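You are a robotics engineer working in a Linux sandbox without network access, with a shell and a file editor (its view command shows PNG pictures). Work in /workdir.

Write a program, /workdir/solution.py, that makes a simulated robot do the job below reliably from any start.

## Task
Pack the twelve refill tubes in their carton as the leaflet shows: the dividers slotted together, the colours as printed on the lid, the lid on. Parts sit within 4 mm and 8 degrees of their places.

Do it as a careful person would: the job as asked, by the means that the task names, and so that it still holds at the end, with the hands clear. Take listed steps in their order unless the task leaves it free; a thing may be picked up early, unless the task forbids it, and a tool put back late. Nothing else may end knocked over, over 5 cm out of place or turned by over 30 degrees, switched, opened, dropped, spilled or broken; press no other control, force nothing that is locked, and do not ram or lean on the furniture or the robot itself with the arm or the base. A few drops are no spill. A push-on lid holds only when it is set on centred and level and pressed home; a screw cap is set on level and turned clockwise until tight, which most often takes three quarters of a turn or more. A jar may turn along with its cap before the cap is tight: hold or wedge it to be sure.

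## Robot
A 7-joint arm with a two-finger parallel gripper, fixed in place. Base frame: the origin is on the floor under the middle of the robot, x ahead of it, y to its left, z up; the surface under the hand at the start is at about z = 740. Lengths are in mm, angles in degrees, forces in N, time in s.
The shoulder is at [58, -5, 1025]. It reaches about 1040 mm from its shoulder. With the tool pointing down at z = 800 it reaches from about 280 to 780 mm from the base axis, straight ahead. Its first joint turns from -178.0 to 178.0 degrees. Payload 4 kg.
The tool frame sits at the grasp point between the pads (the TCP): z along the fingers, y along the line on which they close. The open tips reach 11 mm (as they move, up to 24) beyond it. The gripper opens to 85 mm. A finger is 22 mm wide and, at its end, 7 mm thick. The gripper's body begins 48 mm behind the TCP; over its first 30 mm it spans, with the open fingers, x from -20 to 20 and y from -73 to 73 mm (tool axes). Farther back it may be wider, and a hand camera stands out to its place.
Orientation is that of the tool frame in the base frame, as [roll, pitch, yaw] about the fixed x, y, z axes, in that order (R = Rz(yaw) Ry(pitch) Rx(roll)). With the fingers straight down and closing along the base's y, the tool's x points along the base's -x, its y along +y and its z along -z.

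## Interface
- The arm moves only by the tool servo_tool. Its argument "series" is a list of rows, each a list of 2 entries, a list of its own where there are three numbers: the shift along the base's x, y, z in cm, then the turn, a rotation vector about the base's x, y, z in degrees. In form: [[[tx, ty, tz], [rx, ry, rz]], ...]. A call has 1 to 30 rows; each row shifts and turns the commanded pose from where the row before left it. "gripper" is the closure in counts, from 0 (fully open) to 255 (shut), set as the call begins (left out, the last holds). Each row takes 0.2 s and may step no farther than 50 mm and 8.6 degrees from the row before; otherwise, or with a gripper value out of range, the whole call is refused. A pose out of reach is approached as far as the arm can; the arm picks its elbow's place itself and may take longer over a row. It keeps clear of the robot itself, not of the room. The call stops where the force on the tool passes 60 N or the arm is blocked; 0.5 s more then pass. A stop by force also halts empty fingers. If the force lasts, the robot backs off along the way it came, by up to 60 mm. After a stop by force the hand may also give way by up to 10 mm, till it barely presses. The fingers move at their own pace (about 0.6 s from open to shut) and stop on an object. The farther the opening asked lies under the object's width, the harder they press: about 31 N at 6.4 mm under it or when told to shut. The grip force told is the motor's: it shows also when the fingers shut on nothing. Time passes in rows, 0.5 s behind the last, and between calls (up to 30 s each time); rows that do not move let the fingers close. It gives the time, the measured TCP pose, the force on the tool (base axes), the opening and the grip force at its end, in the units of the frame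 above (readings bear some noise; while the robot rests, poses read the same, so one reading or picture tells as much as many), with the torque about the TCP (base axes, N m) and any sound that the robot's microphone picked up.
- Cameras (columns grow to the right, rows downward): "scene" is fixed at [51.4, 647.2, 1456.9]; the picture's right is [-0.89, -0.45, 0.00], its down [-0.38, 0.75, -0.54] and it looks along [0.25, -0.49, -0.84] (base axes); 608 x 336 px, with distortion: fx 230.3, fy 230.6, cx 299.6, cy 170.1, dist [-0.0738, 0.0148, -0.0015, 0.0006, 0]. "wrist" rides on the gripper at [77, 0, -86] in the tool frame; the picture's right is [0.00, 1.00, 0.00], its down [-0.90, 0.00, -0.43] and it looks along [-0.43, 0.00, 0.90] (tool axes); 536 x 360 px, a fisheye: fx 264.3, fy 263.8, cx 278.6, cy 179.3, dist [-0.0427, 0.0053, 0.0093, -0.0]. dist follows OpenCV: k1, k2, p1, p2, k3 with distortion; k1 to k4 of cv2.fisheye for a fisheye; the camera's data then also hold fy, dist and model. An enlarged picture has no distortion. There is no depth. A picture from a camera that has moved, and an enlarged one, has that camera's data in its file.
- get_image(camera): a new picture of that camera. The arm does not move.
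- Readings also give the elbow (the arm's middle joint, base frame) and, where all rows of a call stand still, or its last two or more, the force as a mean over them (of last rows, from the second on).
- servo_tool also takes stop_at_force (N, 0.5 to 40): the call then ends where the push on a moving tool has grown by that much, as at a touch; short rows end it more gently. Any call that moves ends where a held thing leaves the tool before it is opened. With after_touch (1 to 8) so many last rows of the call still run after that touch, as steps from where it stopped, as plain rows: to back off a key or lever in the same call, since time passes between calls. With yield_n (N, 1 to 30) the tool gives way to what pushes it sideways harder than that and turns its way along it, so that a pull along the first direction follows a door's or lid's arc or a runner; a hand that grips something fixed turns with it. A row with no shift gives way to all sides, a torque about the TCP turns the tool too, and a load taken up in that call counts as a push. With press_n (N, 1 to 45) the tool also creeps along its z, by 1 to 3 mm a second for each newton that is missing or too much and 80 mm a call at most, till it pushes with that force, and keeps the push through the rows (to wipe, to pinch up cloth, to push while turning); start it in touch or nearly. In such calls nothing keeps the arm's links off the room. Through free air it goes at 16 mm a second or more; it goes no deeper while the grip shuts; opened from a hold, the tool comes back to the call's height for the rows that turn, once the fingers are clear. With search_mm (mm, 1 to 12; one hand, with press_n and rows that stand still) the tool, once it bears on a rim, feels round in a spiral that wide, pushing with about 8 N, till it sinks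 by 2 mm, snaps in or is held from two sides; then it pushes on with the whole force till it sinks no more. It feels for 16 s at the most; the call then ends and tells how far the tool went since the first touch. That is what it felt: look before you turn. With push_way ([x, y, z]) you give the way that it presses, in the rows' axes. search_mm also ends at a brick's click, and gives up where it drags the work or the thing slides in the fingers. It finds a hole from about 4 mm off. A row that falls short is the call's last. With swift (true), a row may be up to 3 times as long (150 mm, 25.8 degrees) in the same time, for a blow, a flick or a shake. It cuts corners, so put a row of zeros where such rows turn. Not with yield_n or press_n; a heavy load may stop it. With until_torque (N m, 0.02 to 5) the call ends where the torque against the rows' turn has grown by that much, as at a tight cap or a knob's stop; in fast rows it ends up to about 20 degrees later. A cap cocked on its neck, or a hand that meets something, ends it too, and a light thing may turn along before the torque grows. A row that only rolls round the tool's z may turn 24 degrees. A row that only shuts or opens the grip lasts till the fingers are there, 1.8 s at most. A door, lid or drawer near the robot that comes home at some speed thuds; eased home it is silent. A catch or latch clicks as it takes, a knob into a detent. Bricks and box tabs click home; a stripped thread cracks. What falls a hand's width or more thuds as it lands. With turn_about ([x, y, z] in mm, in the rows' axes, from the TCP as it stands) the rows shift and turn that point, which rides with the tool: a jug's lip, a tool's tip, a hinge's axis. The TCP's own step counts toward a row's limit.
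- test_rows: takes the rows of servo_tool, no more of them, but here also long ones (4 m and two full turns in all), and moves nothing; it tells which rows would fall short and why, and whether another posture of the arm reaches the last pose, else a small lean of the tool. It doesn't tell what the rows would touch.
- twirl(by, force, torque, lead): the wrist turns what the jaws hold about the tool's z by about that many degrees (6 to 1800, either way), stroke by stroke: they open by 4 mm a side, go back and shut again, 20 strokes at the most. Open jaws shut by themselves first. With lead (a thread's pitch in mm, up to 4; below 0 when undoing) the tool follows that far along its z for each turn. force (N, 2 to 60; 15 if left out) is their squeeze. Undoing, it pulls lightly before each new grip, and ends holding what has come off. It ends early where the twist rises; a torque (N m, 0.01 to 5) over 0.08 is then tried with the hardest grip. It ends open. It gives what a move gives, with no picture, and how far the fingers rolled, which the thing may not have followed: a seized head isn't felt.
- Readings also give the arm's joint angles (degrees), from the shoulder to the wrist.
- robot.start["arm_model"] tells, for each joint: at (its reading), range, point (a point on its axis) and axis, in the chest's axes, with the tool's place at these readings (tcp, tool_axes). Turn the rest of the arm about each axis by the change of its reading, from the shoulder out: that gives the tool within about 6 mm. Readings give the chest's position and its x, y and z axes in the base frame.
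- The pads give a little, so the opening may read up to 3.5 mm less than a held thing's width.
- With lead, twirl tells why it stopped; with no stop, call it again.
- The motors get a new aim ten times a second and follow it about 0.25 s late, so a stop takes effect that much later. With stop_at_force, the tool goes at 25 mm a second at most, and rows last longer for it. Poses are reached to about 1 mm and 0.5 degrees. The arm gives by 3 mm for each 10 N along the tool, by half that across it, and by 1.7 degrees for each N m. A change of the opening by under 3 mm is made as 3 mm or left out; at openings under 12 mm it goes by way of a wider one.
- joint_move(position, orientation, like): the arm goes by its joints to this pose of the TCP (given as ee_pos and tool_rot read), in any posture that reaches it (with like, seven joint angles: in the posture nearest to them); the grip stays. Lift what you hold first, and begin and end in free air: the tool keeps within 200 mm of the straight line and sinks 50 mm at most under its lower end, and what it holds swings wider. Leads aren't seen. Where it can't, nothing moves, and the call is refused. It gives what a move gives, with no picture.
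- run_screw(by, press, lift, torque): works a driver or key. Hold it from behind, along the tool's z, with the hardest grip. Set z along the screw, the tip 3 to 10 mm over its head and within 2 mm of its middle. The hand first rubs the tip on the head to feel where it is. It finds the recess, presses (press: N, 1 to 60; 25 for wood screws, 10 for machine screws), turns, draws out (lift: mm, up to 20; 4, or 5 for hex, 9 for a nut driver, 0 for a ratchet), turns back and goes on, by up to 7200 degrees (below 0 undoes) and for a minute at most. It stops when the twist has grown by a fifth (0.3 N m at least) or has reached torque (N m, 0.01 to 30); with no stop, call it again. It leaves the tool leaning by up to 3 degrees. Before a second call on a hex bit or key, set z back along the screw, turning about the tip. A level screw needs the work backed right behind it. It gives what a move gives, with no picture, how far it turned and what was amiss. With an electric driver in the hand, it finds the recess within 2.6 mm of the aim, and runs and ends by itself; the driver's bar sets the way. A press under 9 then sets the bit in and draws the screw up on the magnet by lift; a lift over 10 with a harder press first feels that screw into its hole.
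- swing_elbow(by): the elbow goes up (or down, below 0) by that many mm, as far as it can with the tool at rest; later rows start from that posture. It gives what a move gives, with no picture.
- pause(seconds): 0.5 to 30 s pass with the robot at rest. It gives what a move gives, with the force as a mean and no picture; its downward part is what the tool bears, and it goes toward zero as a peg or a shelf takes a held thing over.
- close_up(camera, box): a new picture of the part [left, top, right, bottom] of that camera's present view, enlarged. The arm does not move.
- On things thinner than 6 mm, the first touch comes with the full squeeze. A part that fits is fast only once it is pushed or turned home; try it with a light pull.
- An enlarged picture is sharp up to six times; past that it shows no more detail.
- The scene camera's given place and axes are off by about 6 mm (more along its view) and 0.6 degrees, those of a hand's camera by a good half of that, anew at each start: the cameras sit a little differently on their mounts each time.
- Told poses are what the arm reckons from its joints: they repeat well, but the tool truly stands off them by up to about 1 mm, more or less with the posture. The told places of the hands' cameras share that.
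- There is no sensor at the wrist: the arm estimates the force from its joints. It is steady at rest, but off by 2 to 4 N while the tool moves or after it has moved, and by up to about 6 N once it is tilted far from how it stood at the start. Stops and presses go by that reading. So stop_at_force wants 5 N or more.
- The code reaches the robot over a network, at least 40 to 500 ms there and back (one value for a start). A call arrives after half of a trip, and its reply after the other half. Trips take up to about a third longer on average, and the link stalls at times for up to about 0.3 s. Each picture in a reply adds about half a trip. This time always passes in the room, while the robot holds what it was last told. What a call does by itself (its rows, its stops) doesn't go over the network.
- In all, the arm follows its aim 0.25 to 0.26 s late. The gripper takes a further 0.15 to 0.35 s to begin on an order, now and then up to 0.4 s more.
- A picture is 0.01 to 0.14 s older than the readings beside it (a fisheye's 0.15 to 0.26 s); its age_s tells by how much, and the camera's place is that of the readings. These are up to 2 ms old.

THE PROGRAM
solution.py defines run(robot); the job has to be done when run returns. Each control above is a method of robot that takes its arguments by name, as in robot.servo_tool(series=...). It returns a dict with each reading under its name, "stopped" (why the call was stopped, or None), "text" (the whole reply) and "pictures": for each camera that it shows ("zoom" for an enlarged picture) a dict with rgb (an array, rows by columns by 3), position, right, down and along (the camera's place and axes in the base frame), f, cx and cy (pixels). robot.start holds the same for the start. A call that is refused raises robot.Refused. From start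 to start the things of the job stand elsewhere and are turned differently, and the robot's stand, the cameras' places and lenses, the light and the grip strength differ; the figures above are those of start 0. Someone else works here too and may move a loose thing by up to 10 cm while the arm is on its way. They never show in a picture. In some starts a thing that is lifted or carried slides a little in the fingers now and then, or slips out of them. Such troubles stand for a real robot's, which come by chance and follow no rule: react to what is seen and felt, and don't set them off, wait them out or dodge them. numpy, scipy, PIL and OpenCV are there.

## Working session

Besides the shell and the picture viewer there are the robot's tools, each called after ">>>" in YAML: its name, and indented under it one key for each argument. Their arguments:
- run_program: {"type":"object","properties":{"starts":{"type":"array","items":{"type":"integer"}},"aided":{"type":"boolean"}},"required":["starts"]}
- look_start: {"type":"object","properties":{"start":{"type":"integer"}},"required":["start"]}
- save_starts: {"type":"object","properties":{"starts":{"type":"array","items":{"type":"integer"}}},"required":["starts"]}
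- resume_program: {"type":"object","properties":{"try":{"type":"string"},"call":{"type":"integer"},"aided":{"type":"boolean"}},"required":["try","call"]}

Start 0 reads:
time_s: 0.0
ee_pos: [538.8, 72.1, 1016.8]
tool_rot: [-180.0, 0.0, -180.0]
contact_force: [0.0, 0.0, 0.0]
ft_torque: [0.0, 0.0, 0.0]
gripper_width: 85.1
gripper_force: 0.0
joint angles: [-22.1, 35.1, -54.6, 78.0, 28.3, 81.1, 148.3]
elbow: [276.9, -97.0, 1372.1]
chest position: [-0.1, -0.1, 1024.9]
chest axes: [[1.0, 0.0004, 0.0], [-0.0004, 1.0, 0.0], [0.0, 0.0, 1.0]]
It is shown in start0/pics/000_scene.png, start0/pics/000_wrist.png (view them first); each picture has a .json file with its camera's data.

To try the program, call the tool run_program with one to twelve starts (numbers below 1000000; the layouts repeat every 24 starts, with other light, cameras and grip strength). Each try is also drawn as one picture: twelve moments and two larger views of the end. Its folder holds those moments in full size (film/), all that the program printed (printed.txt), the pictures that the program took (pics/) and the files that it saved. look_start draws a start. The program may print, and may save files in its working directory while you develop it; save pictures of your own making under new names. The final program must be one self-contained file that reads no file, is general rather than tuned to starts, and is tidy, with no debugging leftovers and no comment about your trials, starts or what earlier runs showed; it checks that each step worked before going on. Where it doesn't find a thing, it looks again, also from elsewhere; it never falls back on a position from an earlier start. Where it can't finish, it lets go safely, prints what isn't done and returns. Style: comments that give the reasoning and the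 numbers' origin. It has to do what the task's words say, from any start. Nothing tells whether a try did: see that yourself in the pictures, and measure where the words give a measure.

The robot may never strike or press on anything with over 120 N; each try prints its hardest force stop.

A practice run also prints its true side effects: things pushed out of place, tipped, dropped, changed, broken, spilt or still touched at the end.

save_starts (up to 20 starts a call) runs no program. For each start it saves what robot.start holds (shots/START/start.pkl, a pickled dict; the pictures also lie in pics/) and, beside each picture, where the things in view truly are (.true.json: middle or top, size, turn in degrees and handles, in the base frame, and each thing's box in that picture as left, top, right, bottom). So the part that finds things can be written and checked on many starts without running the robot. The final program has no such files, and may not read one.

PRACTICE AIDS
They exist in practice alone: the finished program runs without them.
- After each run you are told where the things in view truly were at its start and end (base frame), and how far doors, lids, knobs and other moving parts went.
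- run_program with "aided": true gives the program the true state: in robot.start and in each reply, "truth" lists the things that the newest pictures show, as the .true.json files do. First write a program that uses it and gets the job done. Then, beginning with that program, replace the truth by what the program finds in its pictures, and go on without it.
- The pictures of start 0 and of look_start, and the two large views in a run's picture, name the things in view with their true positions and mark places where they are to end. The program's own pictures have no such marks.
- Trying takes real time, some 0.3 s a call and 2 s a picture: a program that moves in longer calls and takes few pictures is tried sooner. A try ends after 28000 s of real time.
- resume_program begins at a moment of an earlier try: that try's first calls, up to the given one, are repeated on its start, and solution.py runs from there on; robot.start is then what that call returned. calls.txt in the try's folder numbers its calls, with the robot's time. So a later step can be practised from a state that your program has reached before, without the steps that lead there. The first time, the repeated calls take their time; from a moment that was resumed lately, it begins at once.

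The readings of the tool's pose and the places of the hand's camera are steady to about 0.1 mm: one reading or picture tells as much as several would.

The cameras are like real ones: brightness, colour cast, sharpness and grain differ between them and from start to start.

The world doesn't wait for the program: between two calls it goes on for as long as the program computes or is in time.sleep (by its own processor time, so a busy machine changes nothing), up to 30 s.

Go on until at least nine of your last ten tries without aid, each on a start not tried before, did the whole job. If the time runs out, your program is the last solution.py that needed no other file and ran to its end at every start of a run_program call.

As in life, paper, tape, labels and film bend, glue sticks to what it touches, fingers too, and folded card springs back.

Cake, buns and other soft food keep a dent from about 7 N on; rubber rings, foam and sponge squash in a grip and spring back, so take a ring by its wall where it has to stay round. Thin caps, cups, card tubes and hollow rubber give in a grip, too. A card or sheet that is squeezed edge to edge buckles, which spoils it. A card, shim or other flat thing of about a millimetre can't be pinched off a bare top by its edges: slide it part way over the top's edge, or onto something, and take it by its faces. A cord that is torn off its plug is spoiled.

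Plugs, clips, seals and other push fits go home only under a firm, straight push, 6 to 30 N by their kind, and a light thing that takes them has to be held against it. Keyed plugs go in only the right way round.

```bash
cd /workdir; ls -laR . | head -50; cat start0/pics/*.json; nproc; free -g; python3 -c "import cv2, scipy, numpy; print(cv2.__version__, scipy.__version__, numpy.__version__)"; python3 --version
```

```text
.:
total 16
drwxr-xr-x  4 agent agent 4096 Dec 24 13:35 .
drwxr-xr-x 22 root  root  4096 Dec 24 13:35 ..
drwxr-xr-x  2 agent agent 4096 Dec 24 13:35 pics
drwxr-xr-x  3 agent agent 4096 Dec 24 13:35 start0

./pics:
total 8
drwxr-xr-x 2 agent agent 4096 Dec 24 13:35 .
drwxr-xr-x 4 agent agent 4096 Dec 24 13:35 ..

./start0:
total 12
drwxr-xr-x 3 agent agent 4096 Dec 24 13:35 .
drwxr-xr-x 4 agent agent 4096 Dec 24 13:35 ..
drwxr-xr-x 2 agent agent 4096 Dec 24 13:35 pics

./start0/pics:
total 644
drwxr-xr-x 2 agent agent   4096 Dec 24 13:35 .
drwxr-xr-x 3 agent agent   4096 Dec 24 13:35 ..
-rw-r--r-- 1 agent agent    271 Jan  1  1970 000_scene.json
-rw-r--r-- 1 agent agent 326892 Jan  1  1970 000_scene.png
-rw-r--r-- 1 agent agent    268 Jan  1  1970 000_wrist.json
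-rw-r--r-- 1 agent agent 313889 Jan  1  1970 000_wrist.png
{"position": [51.4, 647.2, 1456.9], "right": [-0.8915, -0.4531, 0.0], "down": [-0.38, 0.7476, -0.5447], "along": [0.2468, -0.4856, -0.8386], "f": 230.3, "cx": 299.6, "cy": 170.1, "fy": 230.6, "dist": [-0.0738, 0.0148, -0.0015, 0.0006, 0], "model": "radial", "age_s": 0.1}{"position": [460.7, 72.9, 1103.2], "right": [-0.0008, 1.0, -0.0021], "down": [0.9025, 0.0016, 0.4306], "along": [0.4306, -0.0015, -0.9025], "f": 264.3, "cx": 278.6, "cy": 179.3, "fy": 263.8, "dist": [-0.0427, 0.0053, 0.0093, -0.0], "model": "fisheye", "age_s": 0.236}2
               total        used        free      shared  buff/cache   available
Mem:               3           0           3           0           0           3
Swap:              0           0           0
4.12.0 1.16.1 2.3.5
Python 3.13.15
```

View /workdir/start0/pics/000_scene.png

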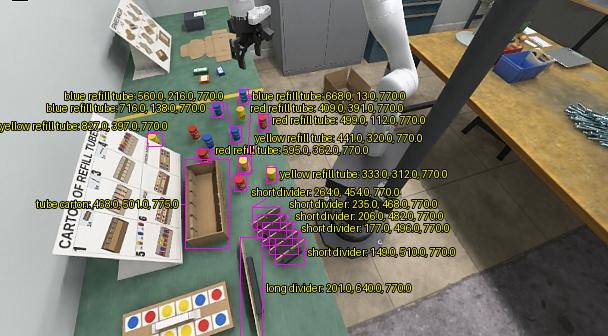

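View /workdir/start0/pics/000_wrist.png

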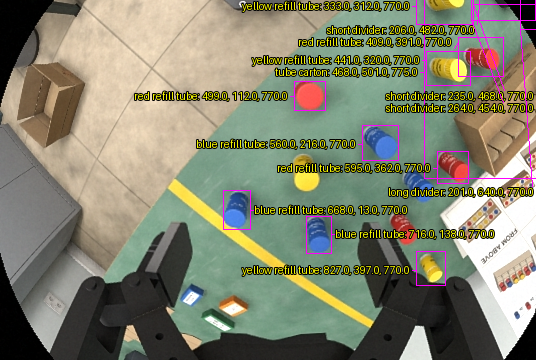

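>>> save_starts:
  starts: [0,1,2,3,4,5,6,7,8,9,10,11]

```text
shots/0: start.pkl, pics/000_scene.true.json, pics/000_wrist.true.json
shots/1: start.pkl, pics/000_scene.true.json, pics/000_wrist.true.json
shots/2: start.pkl, pics/000_scene.true.json, pics/000_wrist.true.json
shots/3: start.pkl, pics/000_scene.true.json, pics/000_wrist.true.json
shots/4: start.pkl, pics/000_scene.true.json, pics/000_wrist.true.json
shots/5: start.pkl, pics/000_scene.true.json, pics/000_wrist.true.json
shots/6: start.pkl, pics/000_scene.true.json, pics/000_wrist.true.json
shots/7: start.pkl, pics/000_scene.true.json, pics/000_wrist.true.json
shots/8: start.pkl, pics/000_scene.true.json, pics/000_wrist.true.json
shots/9: start.pkl, pics/000_scene.true.json, pics/000_wrist.true.json
shots/10: start.pkl, pics/000_scene.true.json, pics/000_wrist.true.json
shots/11: start.pkl, pics/000_scene.true.json, pics/000_wrist.true.json
```

>>> look_start:
  start: 1

```text
time_s: 0.0
ee_pos: [461.0, 106.4, 1103.2]
tool_rot: [180.0, 0.0, -179.9]
contact_force: [0.0, 0.0, 0.0]
ft_torque: [0.0, 0.0, 0.0]
gripper_width: 85.1
gripper_force: 0.1
joint angles: [-29.0, 28.6, -73.1, 78.4, 27.3, 92.3, 139.3]
elbow: [227.0, -103.9, 1397.1]
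chest position: [0.1, -0.0, 1024.8]
chest axes: [[1.0, 0.0004, 0.0], [-0.0004, 1.0, 0.0], [0.0, 0.0, 1.0]]
pictures: runs/002_start1/pics/000_scene.png, runs/002_start1/pics/000_wrist.png
```

```bash
cd /workdir; ls -R shots/0 runs; cat shots/0/pics/000_scene.true.json; echo; cat shots/0/pics/000_wrist.true.json; python3 -c "
import pickle
d=pickle.load(open('shots/0/start.pkl','rb'))
for k,v in d.items():
    if k=='pictures':
        for c,p in v.items(): print(c,{a:(b if a!='rgb' else b.shape) for a,b in p.items()})
    else: print(k,':',v)
"
```

```text
runs:
002_start1

runs/002_start1:
pics

runs/002_start1/pics:
000_scene.json
000_scene.png
000_wrist.json
000_wrist.png

shots/0:
pics
start.pkl

shots/0/pics:
000_scene.json
000_scene.png
000_scene.true.json
000_wrist.json
000_wrist.png
000_wrist.true.json
{"time_s": 0.0, "things": [{"name": "tube carton", "centre": [468.0, 501.0, 775.0], "size": [267.0, 107.0, 70.0], "yaw": -47.0, "tilt": 0, "foot_top_z": [740.0, 810.0], "box": [185, 159, 229, 248]}, {"name": "short divider", "centre": [149.0, 510.0, 770.0], "size": [100.0, 3.0, 40.0], "yaw": 64.0, "tilt": 0, "foot_top_z": [750.0, 790.0], "box": [275, 238, 304, 264]}, {"name": "short divider", "centre": [177.0, 496.0, 770.0], "size": [100.0, 3.0, 40.0], "yaw": 64.0, "tilt": 0, "foot_top_z": [750.0, 790.0], "box": [269, 230, 298, 254]}, {"name": "short divider", "centre": [206.0, 482.0, 770.0], "size": [100.0, 3.0, 40.0], "yaw": 64.0, "tilt": 0, "foot_top_z": [750.0, 790.0], "box": [262, 222, 292, 245]}, {"name": "short divider", "centre": [235.0, 468.0, 770.0], "size": [100.0, 3.0, 40.0], "yaw": 64.0, "tilt": 0, "foot_top_z": [750.0, 790.0], "box": [257, 214, 286, 238]}, {"name": "short divider", "centre": [264.0, 454.0, 770.0], "size": [100.0, 3.0, 40.0], "yaw":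 64.0, "tilt": 0, "foot_top_z": [750.0, 790.0], "box": [252, 207, 280, 229]}, {"name": "long divider", "centre": [201.0, 640.0, 770.0], "size": [259.0, 3.0, 40.0], "yaw": -45.0, "tilt": 0, "foot_top_z": [750.0, 790.0], "box": [240, 237, 262, 340]}, {"name": "red refill tube", "centre": [595.0, 362.0, 770.0], "size": [32.0, 32.0, 60.0], "yaw": 30.0, "tilt": 0, "foot_top_z": [740.0, 800.0], "box": [197, 149, 211, 162]}, {"name": "blue refill tube", "centre": [668.0, 13.0, 770.0], "size": [32.0, 32.0, 60.0], "yaw": -82.0, "tilt": 0, "foot_top_z": [740.0, 800.0], "box": [239, 89, 248, 104]}, {"name": "yellow refill tube", "centre": [827.0, 397.0, 770.0], "size": [32.0, 32.0, 60.0], "yaw": -45.0, "tilt": 0, "foot_top_z": [740.0, 800.0], "box": [147, 133, 162, 146]}, {"name": "yellow refill tube", "centre": [441.0, 320.0, 770.0], "size": [32.0, 32.0, 60.0], "yaw": -85.0, "tilt": 0, "foot_top_z": [740.0, 800.0], "box": [238, 156, 251, 173]}, {"name": "red refill tube", "centre": [409.0, 391.0, 770.0], "size": [32.0, 32.0, 60.0], "yaw": 156.0, "tilt": 0, "foot_top_z": [740.0, 800.0], "box": [234, 175, 246, 191]}, {"name": "blue refill tube", "centre": [716.0, 138.0, 770.0], "size": [32.0, 32.0, 60.0], "yaw": 23.0, "tilt": 0, "foot_top_z": [740.0, 800.0], "box": [212, 102, 223, 117]}, {"name": "blue refill tube", "centre": [560.0, 216.0, 770.0], "size": [32.0, 32.0, 60.0], "yaw": -140.0, "tilt": 0, "foot_top_z": [740.0, 800.0], "box": [230, 126, 241, 142]}, {"name": "red refill tube", "centre": [499.0, 112.0, 770.0], "size": [32.0, 32.0, 60.0], "yaw": 149.0, "tilt": 0, "foot_top_z": [740.0, 800.0], "box": [258, 114, 268, 130]}, {"name": "yellow refill tube", "centre": [333.0, 312.0, 770.0], "size": [32.0, 32.0, 60.0], "yaw": 88.0, "tilt": 0, "foot_top_z": [740.0, 800.0], "box": [266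, 167, 276, 183]}]}
{"time_s": 0.0, "things": [{"name": "tube carton", "centre": [468.0, 501.0, 775.0], "size": [267.0, 107.0, 70.0], "yaw": -47.0, "tilt": 0, "foot_top_z": [740.0, 810.0], "box": [424, -11, 571, 178]}, {"name": "short divider", "centre": [149.0, 510.0, 770.0], "size": [100.0, 3.0, 40.0], "yaw": 64.0, "tilt": 0, "foot_top_z": [750.0, 790.0]}, {"name": "short divider", "centre": [177.0, 496.0, 770.0], "size": [100.0, 3.0, 40.0], "yaw": 64.0, "tilt": 0, "foot_top_z": [750.0, 790.0]}, {"name": "short divider", "centre": [206.0, 482.0, 770.0], "size": [100.0, 3.0, 40.0], "yaw": 64.0, "tilt": 0, "foot_top_z": [750.0, 790.0], "box": [481, -65, 526, -16]}, {"name": "short divider", "centre": [235.0, 468.0, 770.0], "size": [100.0, 3.0, 40.0], "yaw": 64.0, "tilt": 0, "foot_top_z": [750.0, 790.0], "box": [473, -61, 535, 4]}, {"name": "short divider", "centre": [264.0, 454.0, 770.0], "size": [100.0, 3.0, 40.0], "yaw": 64.0, "tilt": 0, "foot_top_z": [750.0, 790.0], "box": [471, -48, 535, 20]}, {"name": "long divider", "centre": [201.0, 640.0, 770.0], "size": [259.0, 3.0, 40.0], "yaw": -45.0, "tilt": 0, "foot_top_z": [750.0, 790.0], "box": [520, -2, 545, 29]}, {"name": "red refill tube", "centre": [595.0, 362.0, 770.0], "size": [32.0, 32.0, 60.0], "yaw": 30.0, "tilt": 0, "foot_top_z": [740.0, 800.0], "box": [437, 151, 468, 183]}, {"name": "blue refill tube", "centre": [668.0, 13.0, 770.0], "size": [32.0, 32.0, 60.0], "yaw": -82.0, "tilt": 0, "foot_top_z": [740.0, 800.0], "box": [223, 190, 250, 229]}, {"name": "yellow refill tube", "centre": [827.0, 397.0, 770.0], "size": [32.0, 32.0, 60.0], "yaw": -45.0, "tilt": 0, "foot_top_z": [740.0, 800.0], "box": [416, 251, 445, 285]}, {"name": "yellow refill tube", "centre": [441.0, 320.0, 770.0], "size": [32.0, 32.0, 60.0], "yaw":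 -85.0, "tilt": 0, "foot_top_z": [740.0, 800.0], "box": [426, 51, 470, 85]}, {"name": "red refill tube", "centre": [409.0, 391.0, 770.0], "size": [32.0, 32.0, 60.0], "yaw": 156.0, "tilt": 0, "foot_top_z": [740.0, 800.0], "box": [458, 37, 503, 76]}, {"name": "blue refill tube", "centre": [716.0, 138.0, 770.0], "size": [32.0, 32.0, 60.0], "yaw": 23.0, "tilt": 0, "foot_top_z": [740.0, 800.0], "box": [306, 216, 331, 253]}, {"name": "blue refill tube", "centre": [560.0, 216.0, 770.0], "size": [32.0, 32.0, 60.0], "yaw": -140.0, "tilt": 0, "foot_top_z": [740.0, 800.0], "box": [362, 125, 398, 160]}, {"name": "red refill tube", "centre": [499.0, 112.0, 770.0], "size": [32.0, 32.0, 60.0], "yaw": 149.0, "tilt": 0, "foot_top_z": [740.0, 800.0], "box": [294, 81, 325, 110]}, {"name": "yellow refill tube", "centre": [333.0, 312.0, 770.0], "size": [32.0, 32.0, 60.0], "yaw": 88.0, "tilt": 0, "foot_top_z": [740.0, 800.0], "box": [416, -26, 473, 24]}]}stopped : None
text : time_s: 0.0
ee_pos: [538.8, 72.1, 1016.8]
tool_rot: [-180.0, 0.0, -180.0]
contact_force: [0.0, 0.0, 0.0]
ft_torque: [0.0, 0.0, 0.0]
gripper_width: 85.1
gripper_force: 0.0
joint angles: [-22.1, 35.1, -54.6, 78.0, 28.3, 81.1, 148.3]
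elbow: [276.9, -97.0, 1372.1]
chest position: [-0.1, -0.1, 1024.9]
chest axes: [[1.0, 0.0004, 0.0], [-0.0004, 1.0, 0.0], [0.0, 0.0, 1.0]]
time_s : 0.0
ee_pos : [538.8, 72.1, 1016.8]
tool_rot : [-180.0, 0.0, -180.0]
contact_force : [0.0, 0.0, 0.0]
ft_torque : [0.0, 0.0, 0.0]
gripper_width : 85.1
gripper_force : 0.0
joint angles : [-22.1, 35.1, -54.6, 78.0, 28.3, 81.1, 148.3]
elbow : [276.9, -97.0, 1372.1]
chest position : [-0.1, -0.1, 1024.9]
chest axes : [[1.0, 0.0004, 0.0], [-0.0004, 1.0, 0.0], [0.0, 0.0, 1.0]]
scene {'position': array([  51.4,  647.2, 1456.9]), 'right': array([-0.8915, -0.4531,  0.    ]), 'down': array([-0.38  ,  0.7476, -0.5447]), 'along': array([ 0.2468, -0.4856, -0.8386]), 'f': 230.3, 'cx': 299.6, 'cy': 170.1, 'fy': 230.6, 'dist': array([-0.0738,  0.0148, -0.0015,  0.0006,  0.    ]), 'model': 'radial', 'age_s': 0.1, 'rgb': (336, 608, 3)}
wrist {'position': array([ 460.7,   72.9, 1103.2]), 'right': array([-8.0e-04,  1.0e+00, -2.1e-03]), 'down': array([0.9025, 0.0016, 0.4306]), 'along': array([ 0.4306, -0.0015, -0.9025]), 'f': 264.3, 'cx': 278.6, 'cy': 179.3, 'fy': 263.8, 'dist': array([-0.0427,  0.0053,  0.0093, -0.    ]), 'model': 'fisheye', 'age_s': 0.236, 'rgb': (360, 536, 3)}
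arm_model : {'at': [-22.07, 35.11, -54.62, 77.97, 28.35, 81.08, 148.26], 'range': [[-175.0, 175.0], [-126.0, 126.0], [-175.0, 175.0], [2.0, 145.0], [-175.0, 175.0], [-117.0, 117.0], [-175.0, 175.0]], 'point': [[60.0, 0.0, -128.4], [58.0, -5.0, 0.0], [167.7, -56.4, 172.1], [277.3, -96.8, 347.2], [449.8, 16.6, 317.8], [538.7, 71.8, 301.4], [538.6, 71.9, 133.9]], 'axis': [[0.0, 0.0, 1.0], [0.3757, 0.9267, 0.0], [-0.533, 0.2161, -0.818], [-0.4006, 0.7871, 0.469], [-0.84, -0.52, 0.1552], [-0.5264, 0.8503, -0.0001], [0.0001, 0.0002, 1.0]], 'slides': [False, False, False, False, False, False, False], 'tcp': [538.6, 71.9, -8.1], 'tool_axes': [[-1.0, -0.0004, 0.0001], [-0.0004, 1.0, -0.0002], [-0.0001, -0.0002, -1.0]]}
```

View /workdir/runs/002_start1/pics/000_scene.png

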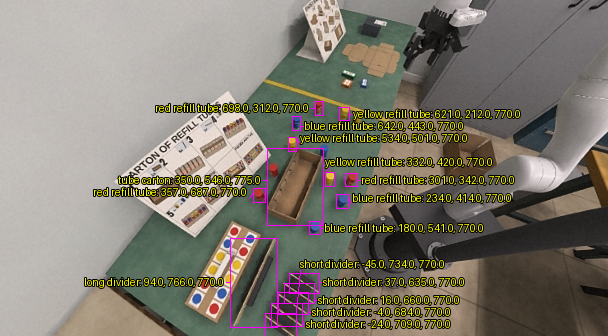

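>>> save_starts:
  starts: [12,13,14,15,16,17,18,19,20,21,22,23]

```text
shots/12: start.pkl, pics/000_scene.true.json, pics/000_wrist.true.json
shots/13: start.pkl, pics/000_scene.true.json, pics/000_wrist.true.json
shots/14: start.pkl, pics/000_scene.true.json, pics/000_wrist.true.json
shots/15: start.pkl, pics/000_scene.true.json, pics/000_wrist.true.json
shots/16: start.pkl, pics/000_scene.true.json, pics/000_wrist.true.json
shots/17: start.pkl, pics/000_scene.true.json, pics/000_wrist.true.json
shots/18: start.pkl, pics/000_scene.true.json, pics/000_wrist.true.json
shots/19: start.pkl, pics/000_scene.true.json, pics/000_wrist.true.json
shots/20: start.pkl, pics/000_scene.true.json, pics/000_wrist.true.json
shots/21: start.pkl, pics/000_scene.true.json, pics/000_wrist.true.json
shots/22: start.pkl, pics/000_scene.true.json, pics/000_wrist.true.json
shots/23: start.pkl, pics/000_scene.true.json, pics/000_wrist.true.json
```

```bash
cd /workdir; mkdir -p dev tmp; cat > dev/mont.py <<'E'
import pickle,cv2,numpy as np,json
for part in range(2):
    ims=[]
    for s in range(12*part,12*part+12):
        d=pickle.load(open(f'shots/{s}/start.pkl','rb'))
        im=d['pictures']['scene']['rgb'][:,:,::-1].copy()
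        im=cv2.resize(im,(608,336))
        cv2.putText(im,str(s),(5,20),0,0.7,(0,0,255),2)
        ims.append(im)
    cv2.imwrite(f'tmp/m{part}.png',np.vstack([np.hstack(ims[i:i+3]) for i in range(0,12,3)]))
for s in range(24):
    d=pickle.load(open(f'shots/{s}/start.pkl','rb'))
    print(s,d['ee_pos'],d['tool_rot'],d['joint angles'],d['chest position'], d['pictures']['scene']['position'],d['pictures']['scene']['f'],d['pictures']['scene']['rgb'].shape,d['pictures']['wrist']['f'],d['pictures']['wrist']['rgb'].shape)
    T={}
    for c in ('scene','wrist'):
        for t in json.load(open(f'shots/{s}/pics/000_{c}.true.json'))['things']:
            T[(t['name'],tuple(t['centre']))]=t
    seen=set()
    for k,t in T.items():
        if k[0] not in seen or 0:
            print('   ',t['name'],t['centre'],t['size'],t['yaw'],t['foot_top_z'],sum(1 for q in T if q[0]==k[0]),{a:b for a,b in t.items() if a not in('name','centre','size','yaw','tilt','foot_top_z','box')} or '')
        seen.add(k[0])
E
python3 dev/mont.py
```

```text
0 [538.8, 72.1, 1016.8] [-180.0, 0.0, -180.0] [-22.1, 35.1, -54.6, 78.0, 28.3, 81.1, 148.3] [-0.1, -0.1, 1024.9] [  51.4  647.2 1456.9] 230.3 (336, 608, 3) 264.3 (360, 536, 3)
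    tube carton [468.0, 501.0, 775.0] [267.0, 107.0, 70.0] -47.0 [740.0, 810.0] 1 
    short divider [149.0, 510.0, 770.0] [100.0, 3.0, 40.0] 64.0 [750.0, 790.0] 5 
    long divider [201.0, 640.0, 770.0] [259.0, 3.0, 40.0] -45.0 [750.0, 790.0] 1 
    red refill tube [595.0, 362.0, 770.0] [32.0, 32.0, 60.0] 30.0 [740.0, 800.0] 3 
    blue refill tube [668.0, 13.0, 770.0] [32.0, 32.0, 60.0] -82.0 [740.0, 800.0] 3 
    yellow refill tube [827.0, 397.0, 770.0] [32.0, 32.0, 60.0] -45.0 [740.0, 800.0] 3 
1 [461.0, 106.4, 1103.2] [180.0, 0.0, -179.9] [-29.0, 28.6, -73.1, 78.4, 27.3, 92.3, 139.3] [0.1, -0.0, 1024.8] [  52.7  649.1 1456.7] 199.4 (336, 608, 3) 264.3 (360, 536, 3)
    tube carton [350.0, 546.0, 775.0] [267.0, 107.0, 70.0] -42.0 [740.0, 810.0] 1 
    short divider [-45.0, 734.0, 770.0] [100.0, 3.0, 40.0] 39.0 [750.0, 790.0] 5 
    long divider [94.0, 766.0, 770.0] [259.0, 3.0, 40.0] -43.0 [750.0, 790.0] 1 
    red refill tube [357.0, 687.0, 770.0] [32.0, 32.0, 60.0] -10.0 [740.0, 800.0] 3 
    blue refill tube [642.0, 443.0, 770.0] [32.0, 32.0, 60.0] 38.0 [740.0, 800.0] 3 
    yellow refill tube [332.0, 420.0, 770.0] [32.0, 32.0, 60.0] -151.0 [740.0, 800.0] 3 
2 [472.8, 154.3, 1037.5] [180.0, -0.1, 179.9] [-11.9, 26.4, -50.1, 83.9, 20.3, 79.2, 140.9] [0.0, -0.0, 1024.9] [  50.5  498.3 1456.3] 199.4 (336, 608, 3) 264.3 (360, 536, 3)
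    tube carton [337.0, 457.0, 775.0] [267.0, 107.0, 70.0] -153.0 [740.0, 810.0] 1 
    short divider [38.0, 594.0, 770.0] [100.0, 3.0, 40.0] 62.0 [750.0, 790.0] 5 
    long divider [167.0, 666.0, 770.0] [259.0, 3.0, 40.0] -61.0 [750.0, 790.0] 1 
    red refill tube [540.0, 82.0, 770.0] [32.0, 32.0, 60.0] -49.0 [740.0, 800.0] 3 
    blue refill tube [642.0, 224.0, 770.0] [32.0, 32.0, 60.0] 83.0 [740.0, 800.0] 3 
    yellow refill tube [601.0, 10.0, 770.0] [32.0, 32.0, 60.0] 14.0 [740.0, 800.0] 3 
3 [522.5, 77.3, 1030.3] [179.9, 0.0, -179.8] [-26.6, 37.1, -66.2, 79.1, 33.6, 85.0, 142.3] [0.2, 0.1, 1024.6] [  50.8  648.8 1296.1] 199.4 (336, 608, 3) 264.3 (360, 536, 3)
    tube carton [251.0, 402.0, 775.0] [267.0, 107.0, 70.0] 63.0 [740.0, 810.0] 1 
    short divider [-56.0, 603.0, 770.0] [100.0, 3.0, 40.0] 55.0 [750.0, 790.0] 5 
    long divider [91.0, 643.0, 770.0] [259.0, 3.0, 40.0] -44.0 [750.0, 790.0] 1 
    red refill tube [448.0, 69.0, 770.0] [32.0, 32.0, 60.0] -106.0 [740.0, 800.0] 3 
    blue refill tube [523.0, 47.0, 770.0] [32.0, 32.0, 60.0] 132.0 [740.0, 800.0] 3 
    yellow refill tube [787.0, 273.0, 770.0] [32.0, 32.0, 60.0] 77.0 [740.0, 800.0] 3 
4 [438.4, 138.5, 1055.0] [180.0, 0.0, -180.0] [-22.5, 23.8, -62.3, 88.2, 21.3, 80.9, 138.8] [0.1, 0.1, 1024.8] [  52.2  648.7 1456.5] 222.4 (336, 608, 3) 264.3 (360, 536, 3)
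    tube carton [314.0, 519.0, 775.0] [267.0, 107.0, 70.0] 39.0 [740.0, 810.0] 1 
    short divider [35.0, 663.0, 770.0] [100.0, 3.0, 40.0] 47.0 [750.0, 790.0] 5 
    long divider [133.0, 710.0, 770.0] [259.0, 3.0, 40.0] -48.0 [750.0, 790.0] 1 
    red refill tube [488.0, 217.0, 770.0] [32.0, 32.0, 60.0] 41.0 [740.0, 800.0] 3 
    blue refill tube [808.0, 396.0, 770.0] [32.0, 32.0, 60.0] -51.0 [740.0, 800.0] 3 
    yellow refill tube [552.0, 186.0, 770.0] [32.0, 32.0, 60.0] -19.0 [740.0, 800.0] 3 
5 [469.1, 274.8, 1015.7] [-180.0, 0.0, 179.9] [24.0, 27.5, -15.9, 77.1, 7.5, 76.3, 140.0] [0.1, 0.1, 1024.9] [  54.3  648.4 1458.1] 300.3 (336, 608, 3) 264.3 (360, 536, 3)
    tube carton [578.0, 160.0, 775.0] [267.0, 107.0, 70.0] -83.0 [740.0, 810.0] 1 
    short divider [397.0, 539.0, 770.0] [100.0, 3.0, 40.0] -10.0 [750.0, 790.0] 5 
    long divider [496.0, 469.0, 770.0] [259.0, 3.0, 40.0] -81.0 [750.0, 790.0] 1 
    red refill tube [327.0, -106.0, 770.0] [32.0, 32.0, 60.0] -176.0 [740.0, 800.0] 3 
    blue refill tube [513.0, -247.0, 770.0] [32.0, 32.0, 60.0] 4.0 [740.0, 800.0] 3 
    yellow refill tube [654.0, -257.0, 770.0] [32.0, 32.0, 60.0] 115.0 [740.0, 800.0] 3 
6 [296.6, 351.3, 1023.6] [179.9, 0.0, -180.0] [55.2, 17.1, -0.8, 90.3, 0.2, 72.6, 124.0] [0.1, 0.1, 1024.8] [ 398.7  647.  1296.9] 199.4 (336, 608, 3) 264.3 (360, 536, 3)
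    tube carton [232.0, 496.0, 775.0] [267.0, 107.0, 70.0] -43.0 [740.0, 810.0] 1 
    short divider [-74.0, 620.0, 770.0] [100.0, 3.0, 40.0] 41.0 [750.0, 790.0] 5 
    long divider [-6.0, 697.0, 770.0] [259.0, 3.0, 40.0] -43.0 [750.0, 790.0] 1 
    red refill tube [553.0, 255.0, 770.0] [32.0, 32.0, 60.0] 144.0 [740.0, 800.0] 3 
    blue refill tube [425.0, 306.0, 770.0] [32.0, 32.0, 60.0] -40.0 [740.0, 800.0] 3 
    yellow refill tube [585.0, 195.0, 770.0] [32.0, 32.0, 60.0] 41.0 [740.0, 800.0] 3 
7 [460.7, 13.2, 1041.9] [-180.0, 0.1, 179.9] [-46.4, 46.5, -97.4, 90.4, 46.3, 95.0, 130.8] [-0.2, 0.0, 1024.8] [  55.4  650.6 1454.3] 199.4 (336, 608, 3) 264.3 (360, 536, 3)
    tube carton [335.0, 497.0, 775.0] [267.0, 107.0, 70.0] -56.0 [740.0, 810.0] 1 
    short divider [32.0, 581.0, 770.0] [100.0, 3.0, 40.0] 30.0 [750.0, 790.0] 5 
    long divider [66.0, 684.0, 770.0] [259.0, 3.0, 40.0] -47.0 [750.0, 790.0] 1 
    red refill tube [256.0, 326.0, 770.0] [32.0, 32.0, 60.0] -139.0 [740.0, 800.0] 3 
    blue refill tube [617.0, 234.0, 770.0] [32.0, 32.0, 60.0] -178.0 [740.0, 800.0] 3 
    yellow refill tube [529.0, 277.0, 770.0] [32.0, 32.0, 60.0] -167.0 [740.0, 800.0] 3 
8 [356.3, 312.9, 1094.3] [-180.0, 0.0, 180.0] [47.2, 16.2, 1.2, 78.4, -0.3, 85.4, 133.9] [0.1, -0.0, 1024.8] [ 401.   499.7 1456. ] 208.4 (336, 608, 3) 264.3 (360, 536, 3)
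    tube carton [407.0, 491.0, 775.0] [267.0, 107.0, 70.0] -45.0 [740.0, 810.0] 1 
    short divider [81.0, 635.0, 770.0] [100.0, 3.0, 40.0] 19.0 [750.0, 790.0] 5 
    long divider [184.0, 671.0, 770.0] [259.0, 3.0, 40.0] -48.0 [750.0, 790.0] 1 
    red refill tube [505.0, 546.0, 770.0] [32.0, 32.0, 60.0] 155.0 [740.0, 800.0] 3 
    blue refill tube [504.0, 147.0, 770.0] [32.0, 32.0, 60.0] 178.0 [740.0, 800.0] 3 
    yellow refill tube [308.0, 419.0, 770.0] [32.0, 32.0, 60.0] -172.0 [740.0, 800.0] 3 
9 [31.3, 429.3, 1048.8] [-180.0, 0.0, -179.9] [93.0, 17.1, -1.0, 85.6, 0.3, 77.3, 86.1] [0.1, 0.0, 1024.8] [ 398.5  647.6 1296.7] 199.4 (336, 608, 3) 264.3 (360, 536, 3)
    tube carton [446.0, 541.0, 775.0] [267.0, 107.0, 70.0] -50.0 [740.0, 810.0] 1 
    short divider [81.0, 624.0, 770.0] [100.0, 3.0, 40.0] 68.0 [750.0, 790.0] 5 
    long divider [204.0, 704.0, 770.0] [259.0, 3.0, 40.0] -39.0 [750.0, 790.0] 1 
    red refill tube [659.0, 211.0, 770.0] [32.0, 32.0, 60.0] -43.0 [740.0, 800.0] 3 
    blue refill tube [652.0, 322.0, 770.0] [32.0, 32.0, 60.0] 125.0 [740.0, 800.0] 3 
    yellow refill tube [659.0, 422.0, 770.0] [32.0, 32.0, 60.0] 164.0 [740.0, 800.0] 3 
10 [471.0, 269.9, 994.6] [-180.0, -0.1, -180.0] [24.6, 28.1, -13.6, 80.0, 6.5, 72.8, 141.4] [0.1, -0.0, 1024.7] [ 397.4 -496.2 1458.2] 258.9 (336, 608, 3) 264.3 (360, 536, 3)
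    tube carton [413.0, 473.0, 775.0] [267.0, 107.0, 70.0] -105.0 [740.0, 810.0] 1 
    short divider [33.0, 642.0, 770.0] [100.0, 3.0, 40.0] 42.0 [750.0, 790.0] 5 
    long divider [166.0, 666.0, 770.0] [259.0, 3.0, 40.0] -43.0 [750.0, 790.0] 1 
    red refill tube [299.0, 320.0, 770.0] [32.0, 32.0, 60.0] 80.0 [740.0, 800.0] 3 
    blue refill tube [709.0, 213.0, 770.0] [32.0, 32.0, 60.0] 106.0 [740.0, 800.0] 3 
    yellow refill tube [543.0, 216.0, 770.0] [32.0, 32.0, 60.0] 20.0 [740.0, 800.0] 3 
11 [268.2, 373.9, 1003.0] [179.9, 0.1, -180.0] [59.7, 18.5, -1.4, 92.2, 0.5, 69.2, 118.8] [0.1, 0.1, 1024.9] [ 220.6  647.9 1296.4] 238.4 (336, 608, 3) 264.3 (360, 536, 3)
    tube carton [359.0, 405.0, 775.0] [267.0, 107.0, 70.0] -46.0 [740.0, 810.0] 1 
    short divider [-39.0, 571.0, 770.0] [100.0, 3.0, 40.0] 43.0 [750.0, 790.0] 5 
    long divider [62.0, 602.0, 770.0] [259.0, 3.0, 40.0] -40.0 [750.0, 790.0] 1 
    red refill tube [524.0, 139.0, 770.0] [32.0, 32.0, 60.0] -174.0 [740.0, 800.0] 3 
    blue refill tube [319.0, 209.0, 770.0] [32.0, 32.0, 60.0] -31.0 [740.0, 800.0] 3 
    yellow refill tube [224.0, 407.0, 770.0] [32.0, 32.0, 60.0] -46.0 [740.0, 800.0] 3 
12 [398.3, 230.9, 1103.4] [-180.0, 0.1, -179.9] [16.8, 14.7, -23.3, 80.2, 5.8, 86.2, 140.2] [0.0, 0.1, 1024.6] [  50.4  648.4 1456.2] 199.4 (336, 608, 3) 264.3 (360, 536, 3)
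    tube carton [437.0, 413.0, 775.0] [267.0, 107.0, 70.0] -47.0 [740.0, 810.0] 1 
    short divider [94.0, 551.0, 770.0] [100.0, 3.0, 40.0] 34.0 [750.0, 790.0] 5 
    long divider [185.0, 601.0, 770.0] [259.0, 3.0, 40.0] -47.0 [750.0, 790.0] 1 
    red refill tube [447.0, 561.0, 770.0] [32.0, 32.0, 60.0] -65.0 [740.0, 800.0] 3 
    blue refill tube [593.0, 261.0, 770.0] [32.0, 32.0, 60.0] 108.0 [740.0, 800.0] 3 
    yellow refill tube [236.0, 325.0, 770.0] [32.0, 32.0, 60.0] -115.0 [740.0, 800.0] 3 
13 [457.8, 294.1, 1047.2] [179.9, 0.1, -179.9] [30.2, 26.3, -10.1, 72.5, 4.5, 81.4, 140.1] [-0.1, 0.0, 1024.5] [ 220.  649. 1296.] 199.4 (336, 608, 3) 264.3 (360, 536, 3)
    tube carton [346.0, 582.0, 775.0] [267.0, 107.0, 70.0] -54.0 [740.0, 810.0] 1 
    short divider [-80.0, 689.0, 770.0] [100.0, 3.0, 40.0] 42.0 [750.0, 790.0] 5 
    long divider [85.0, 656.0, 770.0] [259.0, 3.0, 40.0] -34.0 [750.0, 790.0] 1 
    red refill tube [363.0, 388.0, 770.0] [32.0, 32.0, 60.0] -134.0 [740.0, 800.0] 3 
    blue refill tube [389.0, 323.0, 770.0] [32.0, 32.0, 60.0] -52.0 [740.0, 800.0] 3 
    yellow refill tube [691.0, 411.0, 770.0] [32.0, 32.0, 60.0] -17.0 [740.0, 800.0] 3 
14 [393.8, 238.1, 1104.5] [-180.0, 0.1, 179.9] [23.4, 14.0, -16.0, 80.1, 3.9, 86.3, 140.8] [0.1, 0.1, 1024.8] [ 400.7  647.1 1456.7] 302.4 (336, 608, 3) 264.3 (360, 536, 3)
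    tube carton [722.0, 186.0, 775.0] [267.0, 107.0, 70.0] -91.0 [740.0, 810.0] 1 
    short divider [487.0, 587.0, 770.0] [100.0, 3.0, 40.0] 3.0 [750.0, 790.0] 5 
    long divider [586.0, 448.0, 770.0] [259.0, 3.0, 40.0] -90.0 [750.0, 790.0] 1 
    red refill tube [578.0, -54.0, 770.0] [32.0, 32.0, 60.0] 88.0 [740.0, 800.0] 3 
    blue refill tube [706.0, -193.0, 770.0] [32.0, 32.0, 60.0] 60.0 [740.0, 800.0] 3 
    yellow refill tube [591.0, 117.0, 770.0] [32.0, 32.0, 60.0] 24.0 [740.0, 800.0] 3 
15 [455.8, 59.5, 1082.0] [-180.0, 0.0, -179.9] [-34.3, 22.3, -62.6, 84.5, 19.8, 85.1, 151.9] [-0.0, -0.2, 1024.7] [ 218.9  647.5 1456.6] 227.7 (336, 608, 3) 264.3 (360, 536, 3)
    tube carton [335.0, 505.0, 775.0] [267.0, 107.0, 70.0] -42.0 [740.0, 810.0] 1 
    short divider [17.0, 572.0, 770.0] [100.0, 3.0, 40.0] 54.0 [750.0, 790.0] 5 
    long divider [53.0, 698.0, 770.0] [259.0, 3.0, 40.0] -51.0 [750.0, 790.0] 1 
    red refill tube [516.0, 379.0, 770.0] [32.0, 32.0, 60.0] -107.0 [740.0, 800.0] 3 
    blue refill tube [506.0, 189.0, 770.0] [32.0, 32.0, 60.0] -67.0 [740.0, 800.0] 3 
    yellow refill tube [653.0, 143.0, 770.0] [32.0, 32.0, 60.0] 50.0 [740.0, 800.0] 3 
16 [452.5, 184.9, 1007.4] [-180.0, 0.0, 180.0] [-2.0, 23.9, -39.4, 89.5, 15.7, 72.2, 140.1] [0.0, -0.0, 1024.6] [ 398.8  497.8 1456.5] 199.4 (336, 608, 3) 264.3 (360, 536, 3)
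    tube carton [375.0, 481.0, 775.0] [267.0, 107.0, 70.0] -46.0 [740.0, 810.0] 1 
    short divider [54.0, 593.0, 770.0] [100.0, 3.0, 40.0] 42.0 [750.0, 790.0] 5 
    long divider [131.0, 652.0, 770.0] [259.0, 3.0, 40.0] -42.0 [750.0, 790.0] 1 
    red refill tube [645.0, 237.0, 770.0] [32.0, 32.0, 60.0] -66.0 [740.0, 800.0] 3 
    blue refill tube [782.0, 315.0, 770.0] [32.0, 32.0, 60.0] -132.0 [740.0, 800.0] 3 
    yellow refill tube [578.0, 407.0, 770.0] [32.0, 32.0, 60.0] -174.0 [740.0, 800.0] 3 
17 [457.5, 46.1, 1104.2] [180.0, 0.0, 180.0] [-41.8, 34.5, -87.8, 80.8, 34.7, 96.3, 138.8] [0.1, -0.0, 1024.8] [  52.7  500.6 1296.6] 199.4 (336, 608, 3) 264.3 (360, 536, 3)
    tube carton [392.0, 527.0, 775.0] [267.0, 107.0, 70.0] 50.0 [740.0, 810.0] 1 
    short divider [80.0, 633.0, 770.0] [100.0, 3.0, 40.0] 45.0 [750.0, 790.0] 5 
    long divider [171.0, 684.0, 770.0] [259.0, 3.0, 40.0] -44.0 [750.0, 790.0] 1 
    red refill tube [564.0, 515.0, 770.0] [32.0, 32.0, 60.0] 135.0 [740.0, 800.0] 3 
    blue refill tube [501.0, 414.0, 770.0] [32.0, 32.0, 60.0] 130.0 [740.0, 800.0] 3 
    yellow refill tube [565.0, 375.0, 770.0] [32.0, 32.0, 60.0] 31.0 [740.0, 800.0] 3 
18 [75.6, 453.4, 1040.1] [179.9, 0.0, -180.0] [87.3, 20.4, -0.6, 82.4, 0.2, 77.2, 92.0] [-0.0, 0.0, 1024.7] [ 399.2  648.6 1456.2] 281.8 (336, 608, 3) 264.3 (360, 536, 3)
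    tube carton [469.0, 325.0, 775.0] [267.0, 107.0, 70.0] 129.0 [740.0, 810.0] 1 
    short divider [11.0, 567.0, 770.0] [100.0, 3.0, 40.0] 64.0 [750.0, 790.0] 5 
    long divider [226.0, 541.0, 770.0] [259.0, 3.0, 40.0] -53.0 [750.0, 790.0] 1 
    red refill tube [573.0, 122.0, 770.0] [32.0, 32.0, 60.0] -100.0 [740.0, 800.0] 3 
    blue refill tube [609.0, 422.0, 770.0] [32.0, 32.0, 60.0] -118.0 [740.0, 800.0] 3 
    yellow refill tube [690.0, 273.0, 770.0] [32.0, 32.0, 60.0] -16.0 [740.0, 800.0] 3 
19 [480.3, 147.7, 1004.2] [179.9, 0.1, 179.8] [-12.2, 28.2, -48.6, 87.6, 21.6, 73.9, 140.8] [0.0, 0.2, 1024.8] [  52.6  650.5 1296.5] 199.4 (336, 608, 3) 264.3 (360, 536, 3)
    tube carton [354.0, 400.0, 775.0] [267.0, 107.0, 70.0] -43.0 [740.0, 810.0] 1 
    short divider [6.0, 496.0, 770.0] [100.0, 3.0, 40.0] 68.0 [750.0, 790.0] 5 
    long divider [88.0, 616.0, 770.0] [259.0, 3.0, 40.0] -45.0 [750.0, 790.0] 1 
    red refill tube [313.0, 281.0, 770.0] [32.0, 32.0, 60.0] -36.0 [740.0, 800.0] 3 
    blue refill tube [518.0, 265.0, 770.0] [32.0, 32.0, 60.0] 82.0 [740.0, 800.0] 3 
    yellow refill tube [544.0, 197.0, 770.0] [32.0, 32.0, 60.0] 156.0 [740.0, 800.0] 3 
20 [290.3, 356.8, 1088.6] [-180.0, 0.0, -179.7] [58.1, 15.4, 1.6, 80.5, -0.4, 84.1, 123.8] [0.2, 0.1, 1024.9] [  53.5  650.2 1297.1] 199.4 (336, 608, 3) 264.3 (360, 536, 3)
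    tube carton [240.0, 388.0, 775.0] [267.0, 107.0, 70.0] -126.0 [740.0, 810.0] 1 
    short divider [40.0, 524.0, 770.0] [100.0, 3.0, 40.0] 40.0 [750.0, 790.0] 5 
    long divider [111.0, 594.0, 770.0] [259.0, 3.0, 40.0] -50.0 [750.0, 790.0] 1 
    red refill tube [376.0, 219.0, 770.0] [32.0, 32.0, 60.0] 116.0 [740.0, 800.0] 3 
    blue refill tube [452.0, 72.0, 770.0] [32.0, 32.0, 60.0] 170.0 [740.0, 800.0] 3 
    yellow refill tube [546.0, 261.0, 770.0] [32.0, 32.0, 60.0] 90.0 [740.0, 800.0] 3 
21 [459.4, 25.2, 1099.6] [180.0, 0.0, 180.0] [-44.9, 35.2, -88.6, 81.6, 35.5, 96.0, 140.9] [-0.1, -0.0, 1024.7] [  53.   500.2 1296.7] 199.4 (336, 608, 3) 264.3 (360, 536, 3)
    tube carton [342.0, 472.0, 775.0] [267.0, 107.0, 70.0] 94.0 [740.0, 810.0] 1 
    short divider [17.0, 640.0, 770.0] [100.0, 3.0, 40.0] 53.0 [750.0, 790.0] 5 
    long divider [99.0, 750.0, 770.0] [259.0, 3.0, 40.0] -58.0 [750.0, 790.0] 1 
    red refill tube [441.0, 282.0, 770.0] [32.0, 32.0, 60.0] 69.0 [740.0, 800.0] 3 
    blue refill tube [605.0, 262.0, 770.0] [32.0, 32.0, 60.0] 92.0 [740.0, 800.0] 3 
    yellow refill tube [612.0, 396.0, 770.0] [32.0, 32.0, 60.0] -163.0 [740.0, 800.0] 3 
22 [82.5, 451.9, 1060.5] [-179.9, 0.0, -179.9] [88.2, 19.8, 1.8, 79.5, -0.7, 80.8, 93.7] [0.1, -0.1, 1025.0] [  49.6  647.9 1456.4] 254.2 (336, 608, 3) 264.3 (360, 536, 3)
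    tube carton [525.0, 465.0, 775.0] [267.0, 107.0, 70.0] 128.0 [740.0, 810.0] 1 
    short divider [90.0, 618.0, 770.0] [100.0, 3.0, 40.0] 58.0 [750.0, 790.0] 5 
    long divider [271.0, 617.0, 770.0] [259.0, 3.0, 40.0] -42.0 [750.0, 790.0] 1 
    red refill tube [421.0, 612.0, 770.0] [32.0, 32.0, 60.0] -143.0 [740.0, 800.0] 3 
    blue refill tube [656.0, 324.0, 770.0] [32.0, 32.0, 60.0] -34.0 [740.0, 800.0] 3 
    yellow refill tube [285.0, 501.0, 770.0] [32.0, 32.0, 60.0] -68.0 [740.0, 800.0] 3 
23 [301.2, -331.6, 1040.2] [-179.9, 0.0, -180.0] [-49.8, 14.5, 5.6, 90.7, -1.4, 74.8, -124.4] [-0.1, 0.2, 1024.9] [ 220.1 -498.2 1296.2] 199.4 (336, 608, 3) 264.3 (360, 536, 3)
    tube carton [460.0, -511.0, 775.0] [267.0, 107.0, 70.0] 177.0 [740.0, 810.0] 1 
    short divider [764.0, -343.0, 770.0] [100.0, 3.0, 40.0] -99.0 [750.0, 790.0] 5 
    long divider [759.0, -443.0, 770.0] [259.0, 3.0, 40.0] 177.0 [750.0, 790.0] 1 
    red refill tube [35.0, -308.0, 770.0] [32.0, 32.0, 60.0] 4.0 [740.0, 800.0] 3 
    blue refill tube [43.0, -496.0, 770.0] [32.0, 32.0, 60.0] 25.0 [740.0, 800.0] 3 
    yellow refill tube [384.0, -403.0, 770.0] [32.0, 32.0, 60.0] 143.0 [740.0, 800.0] 3 
```

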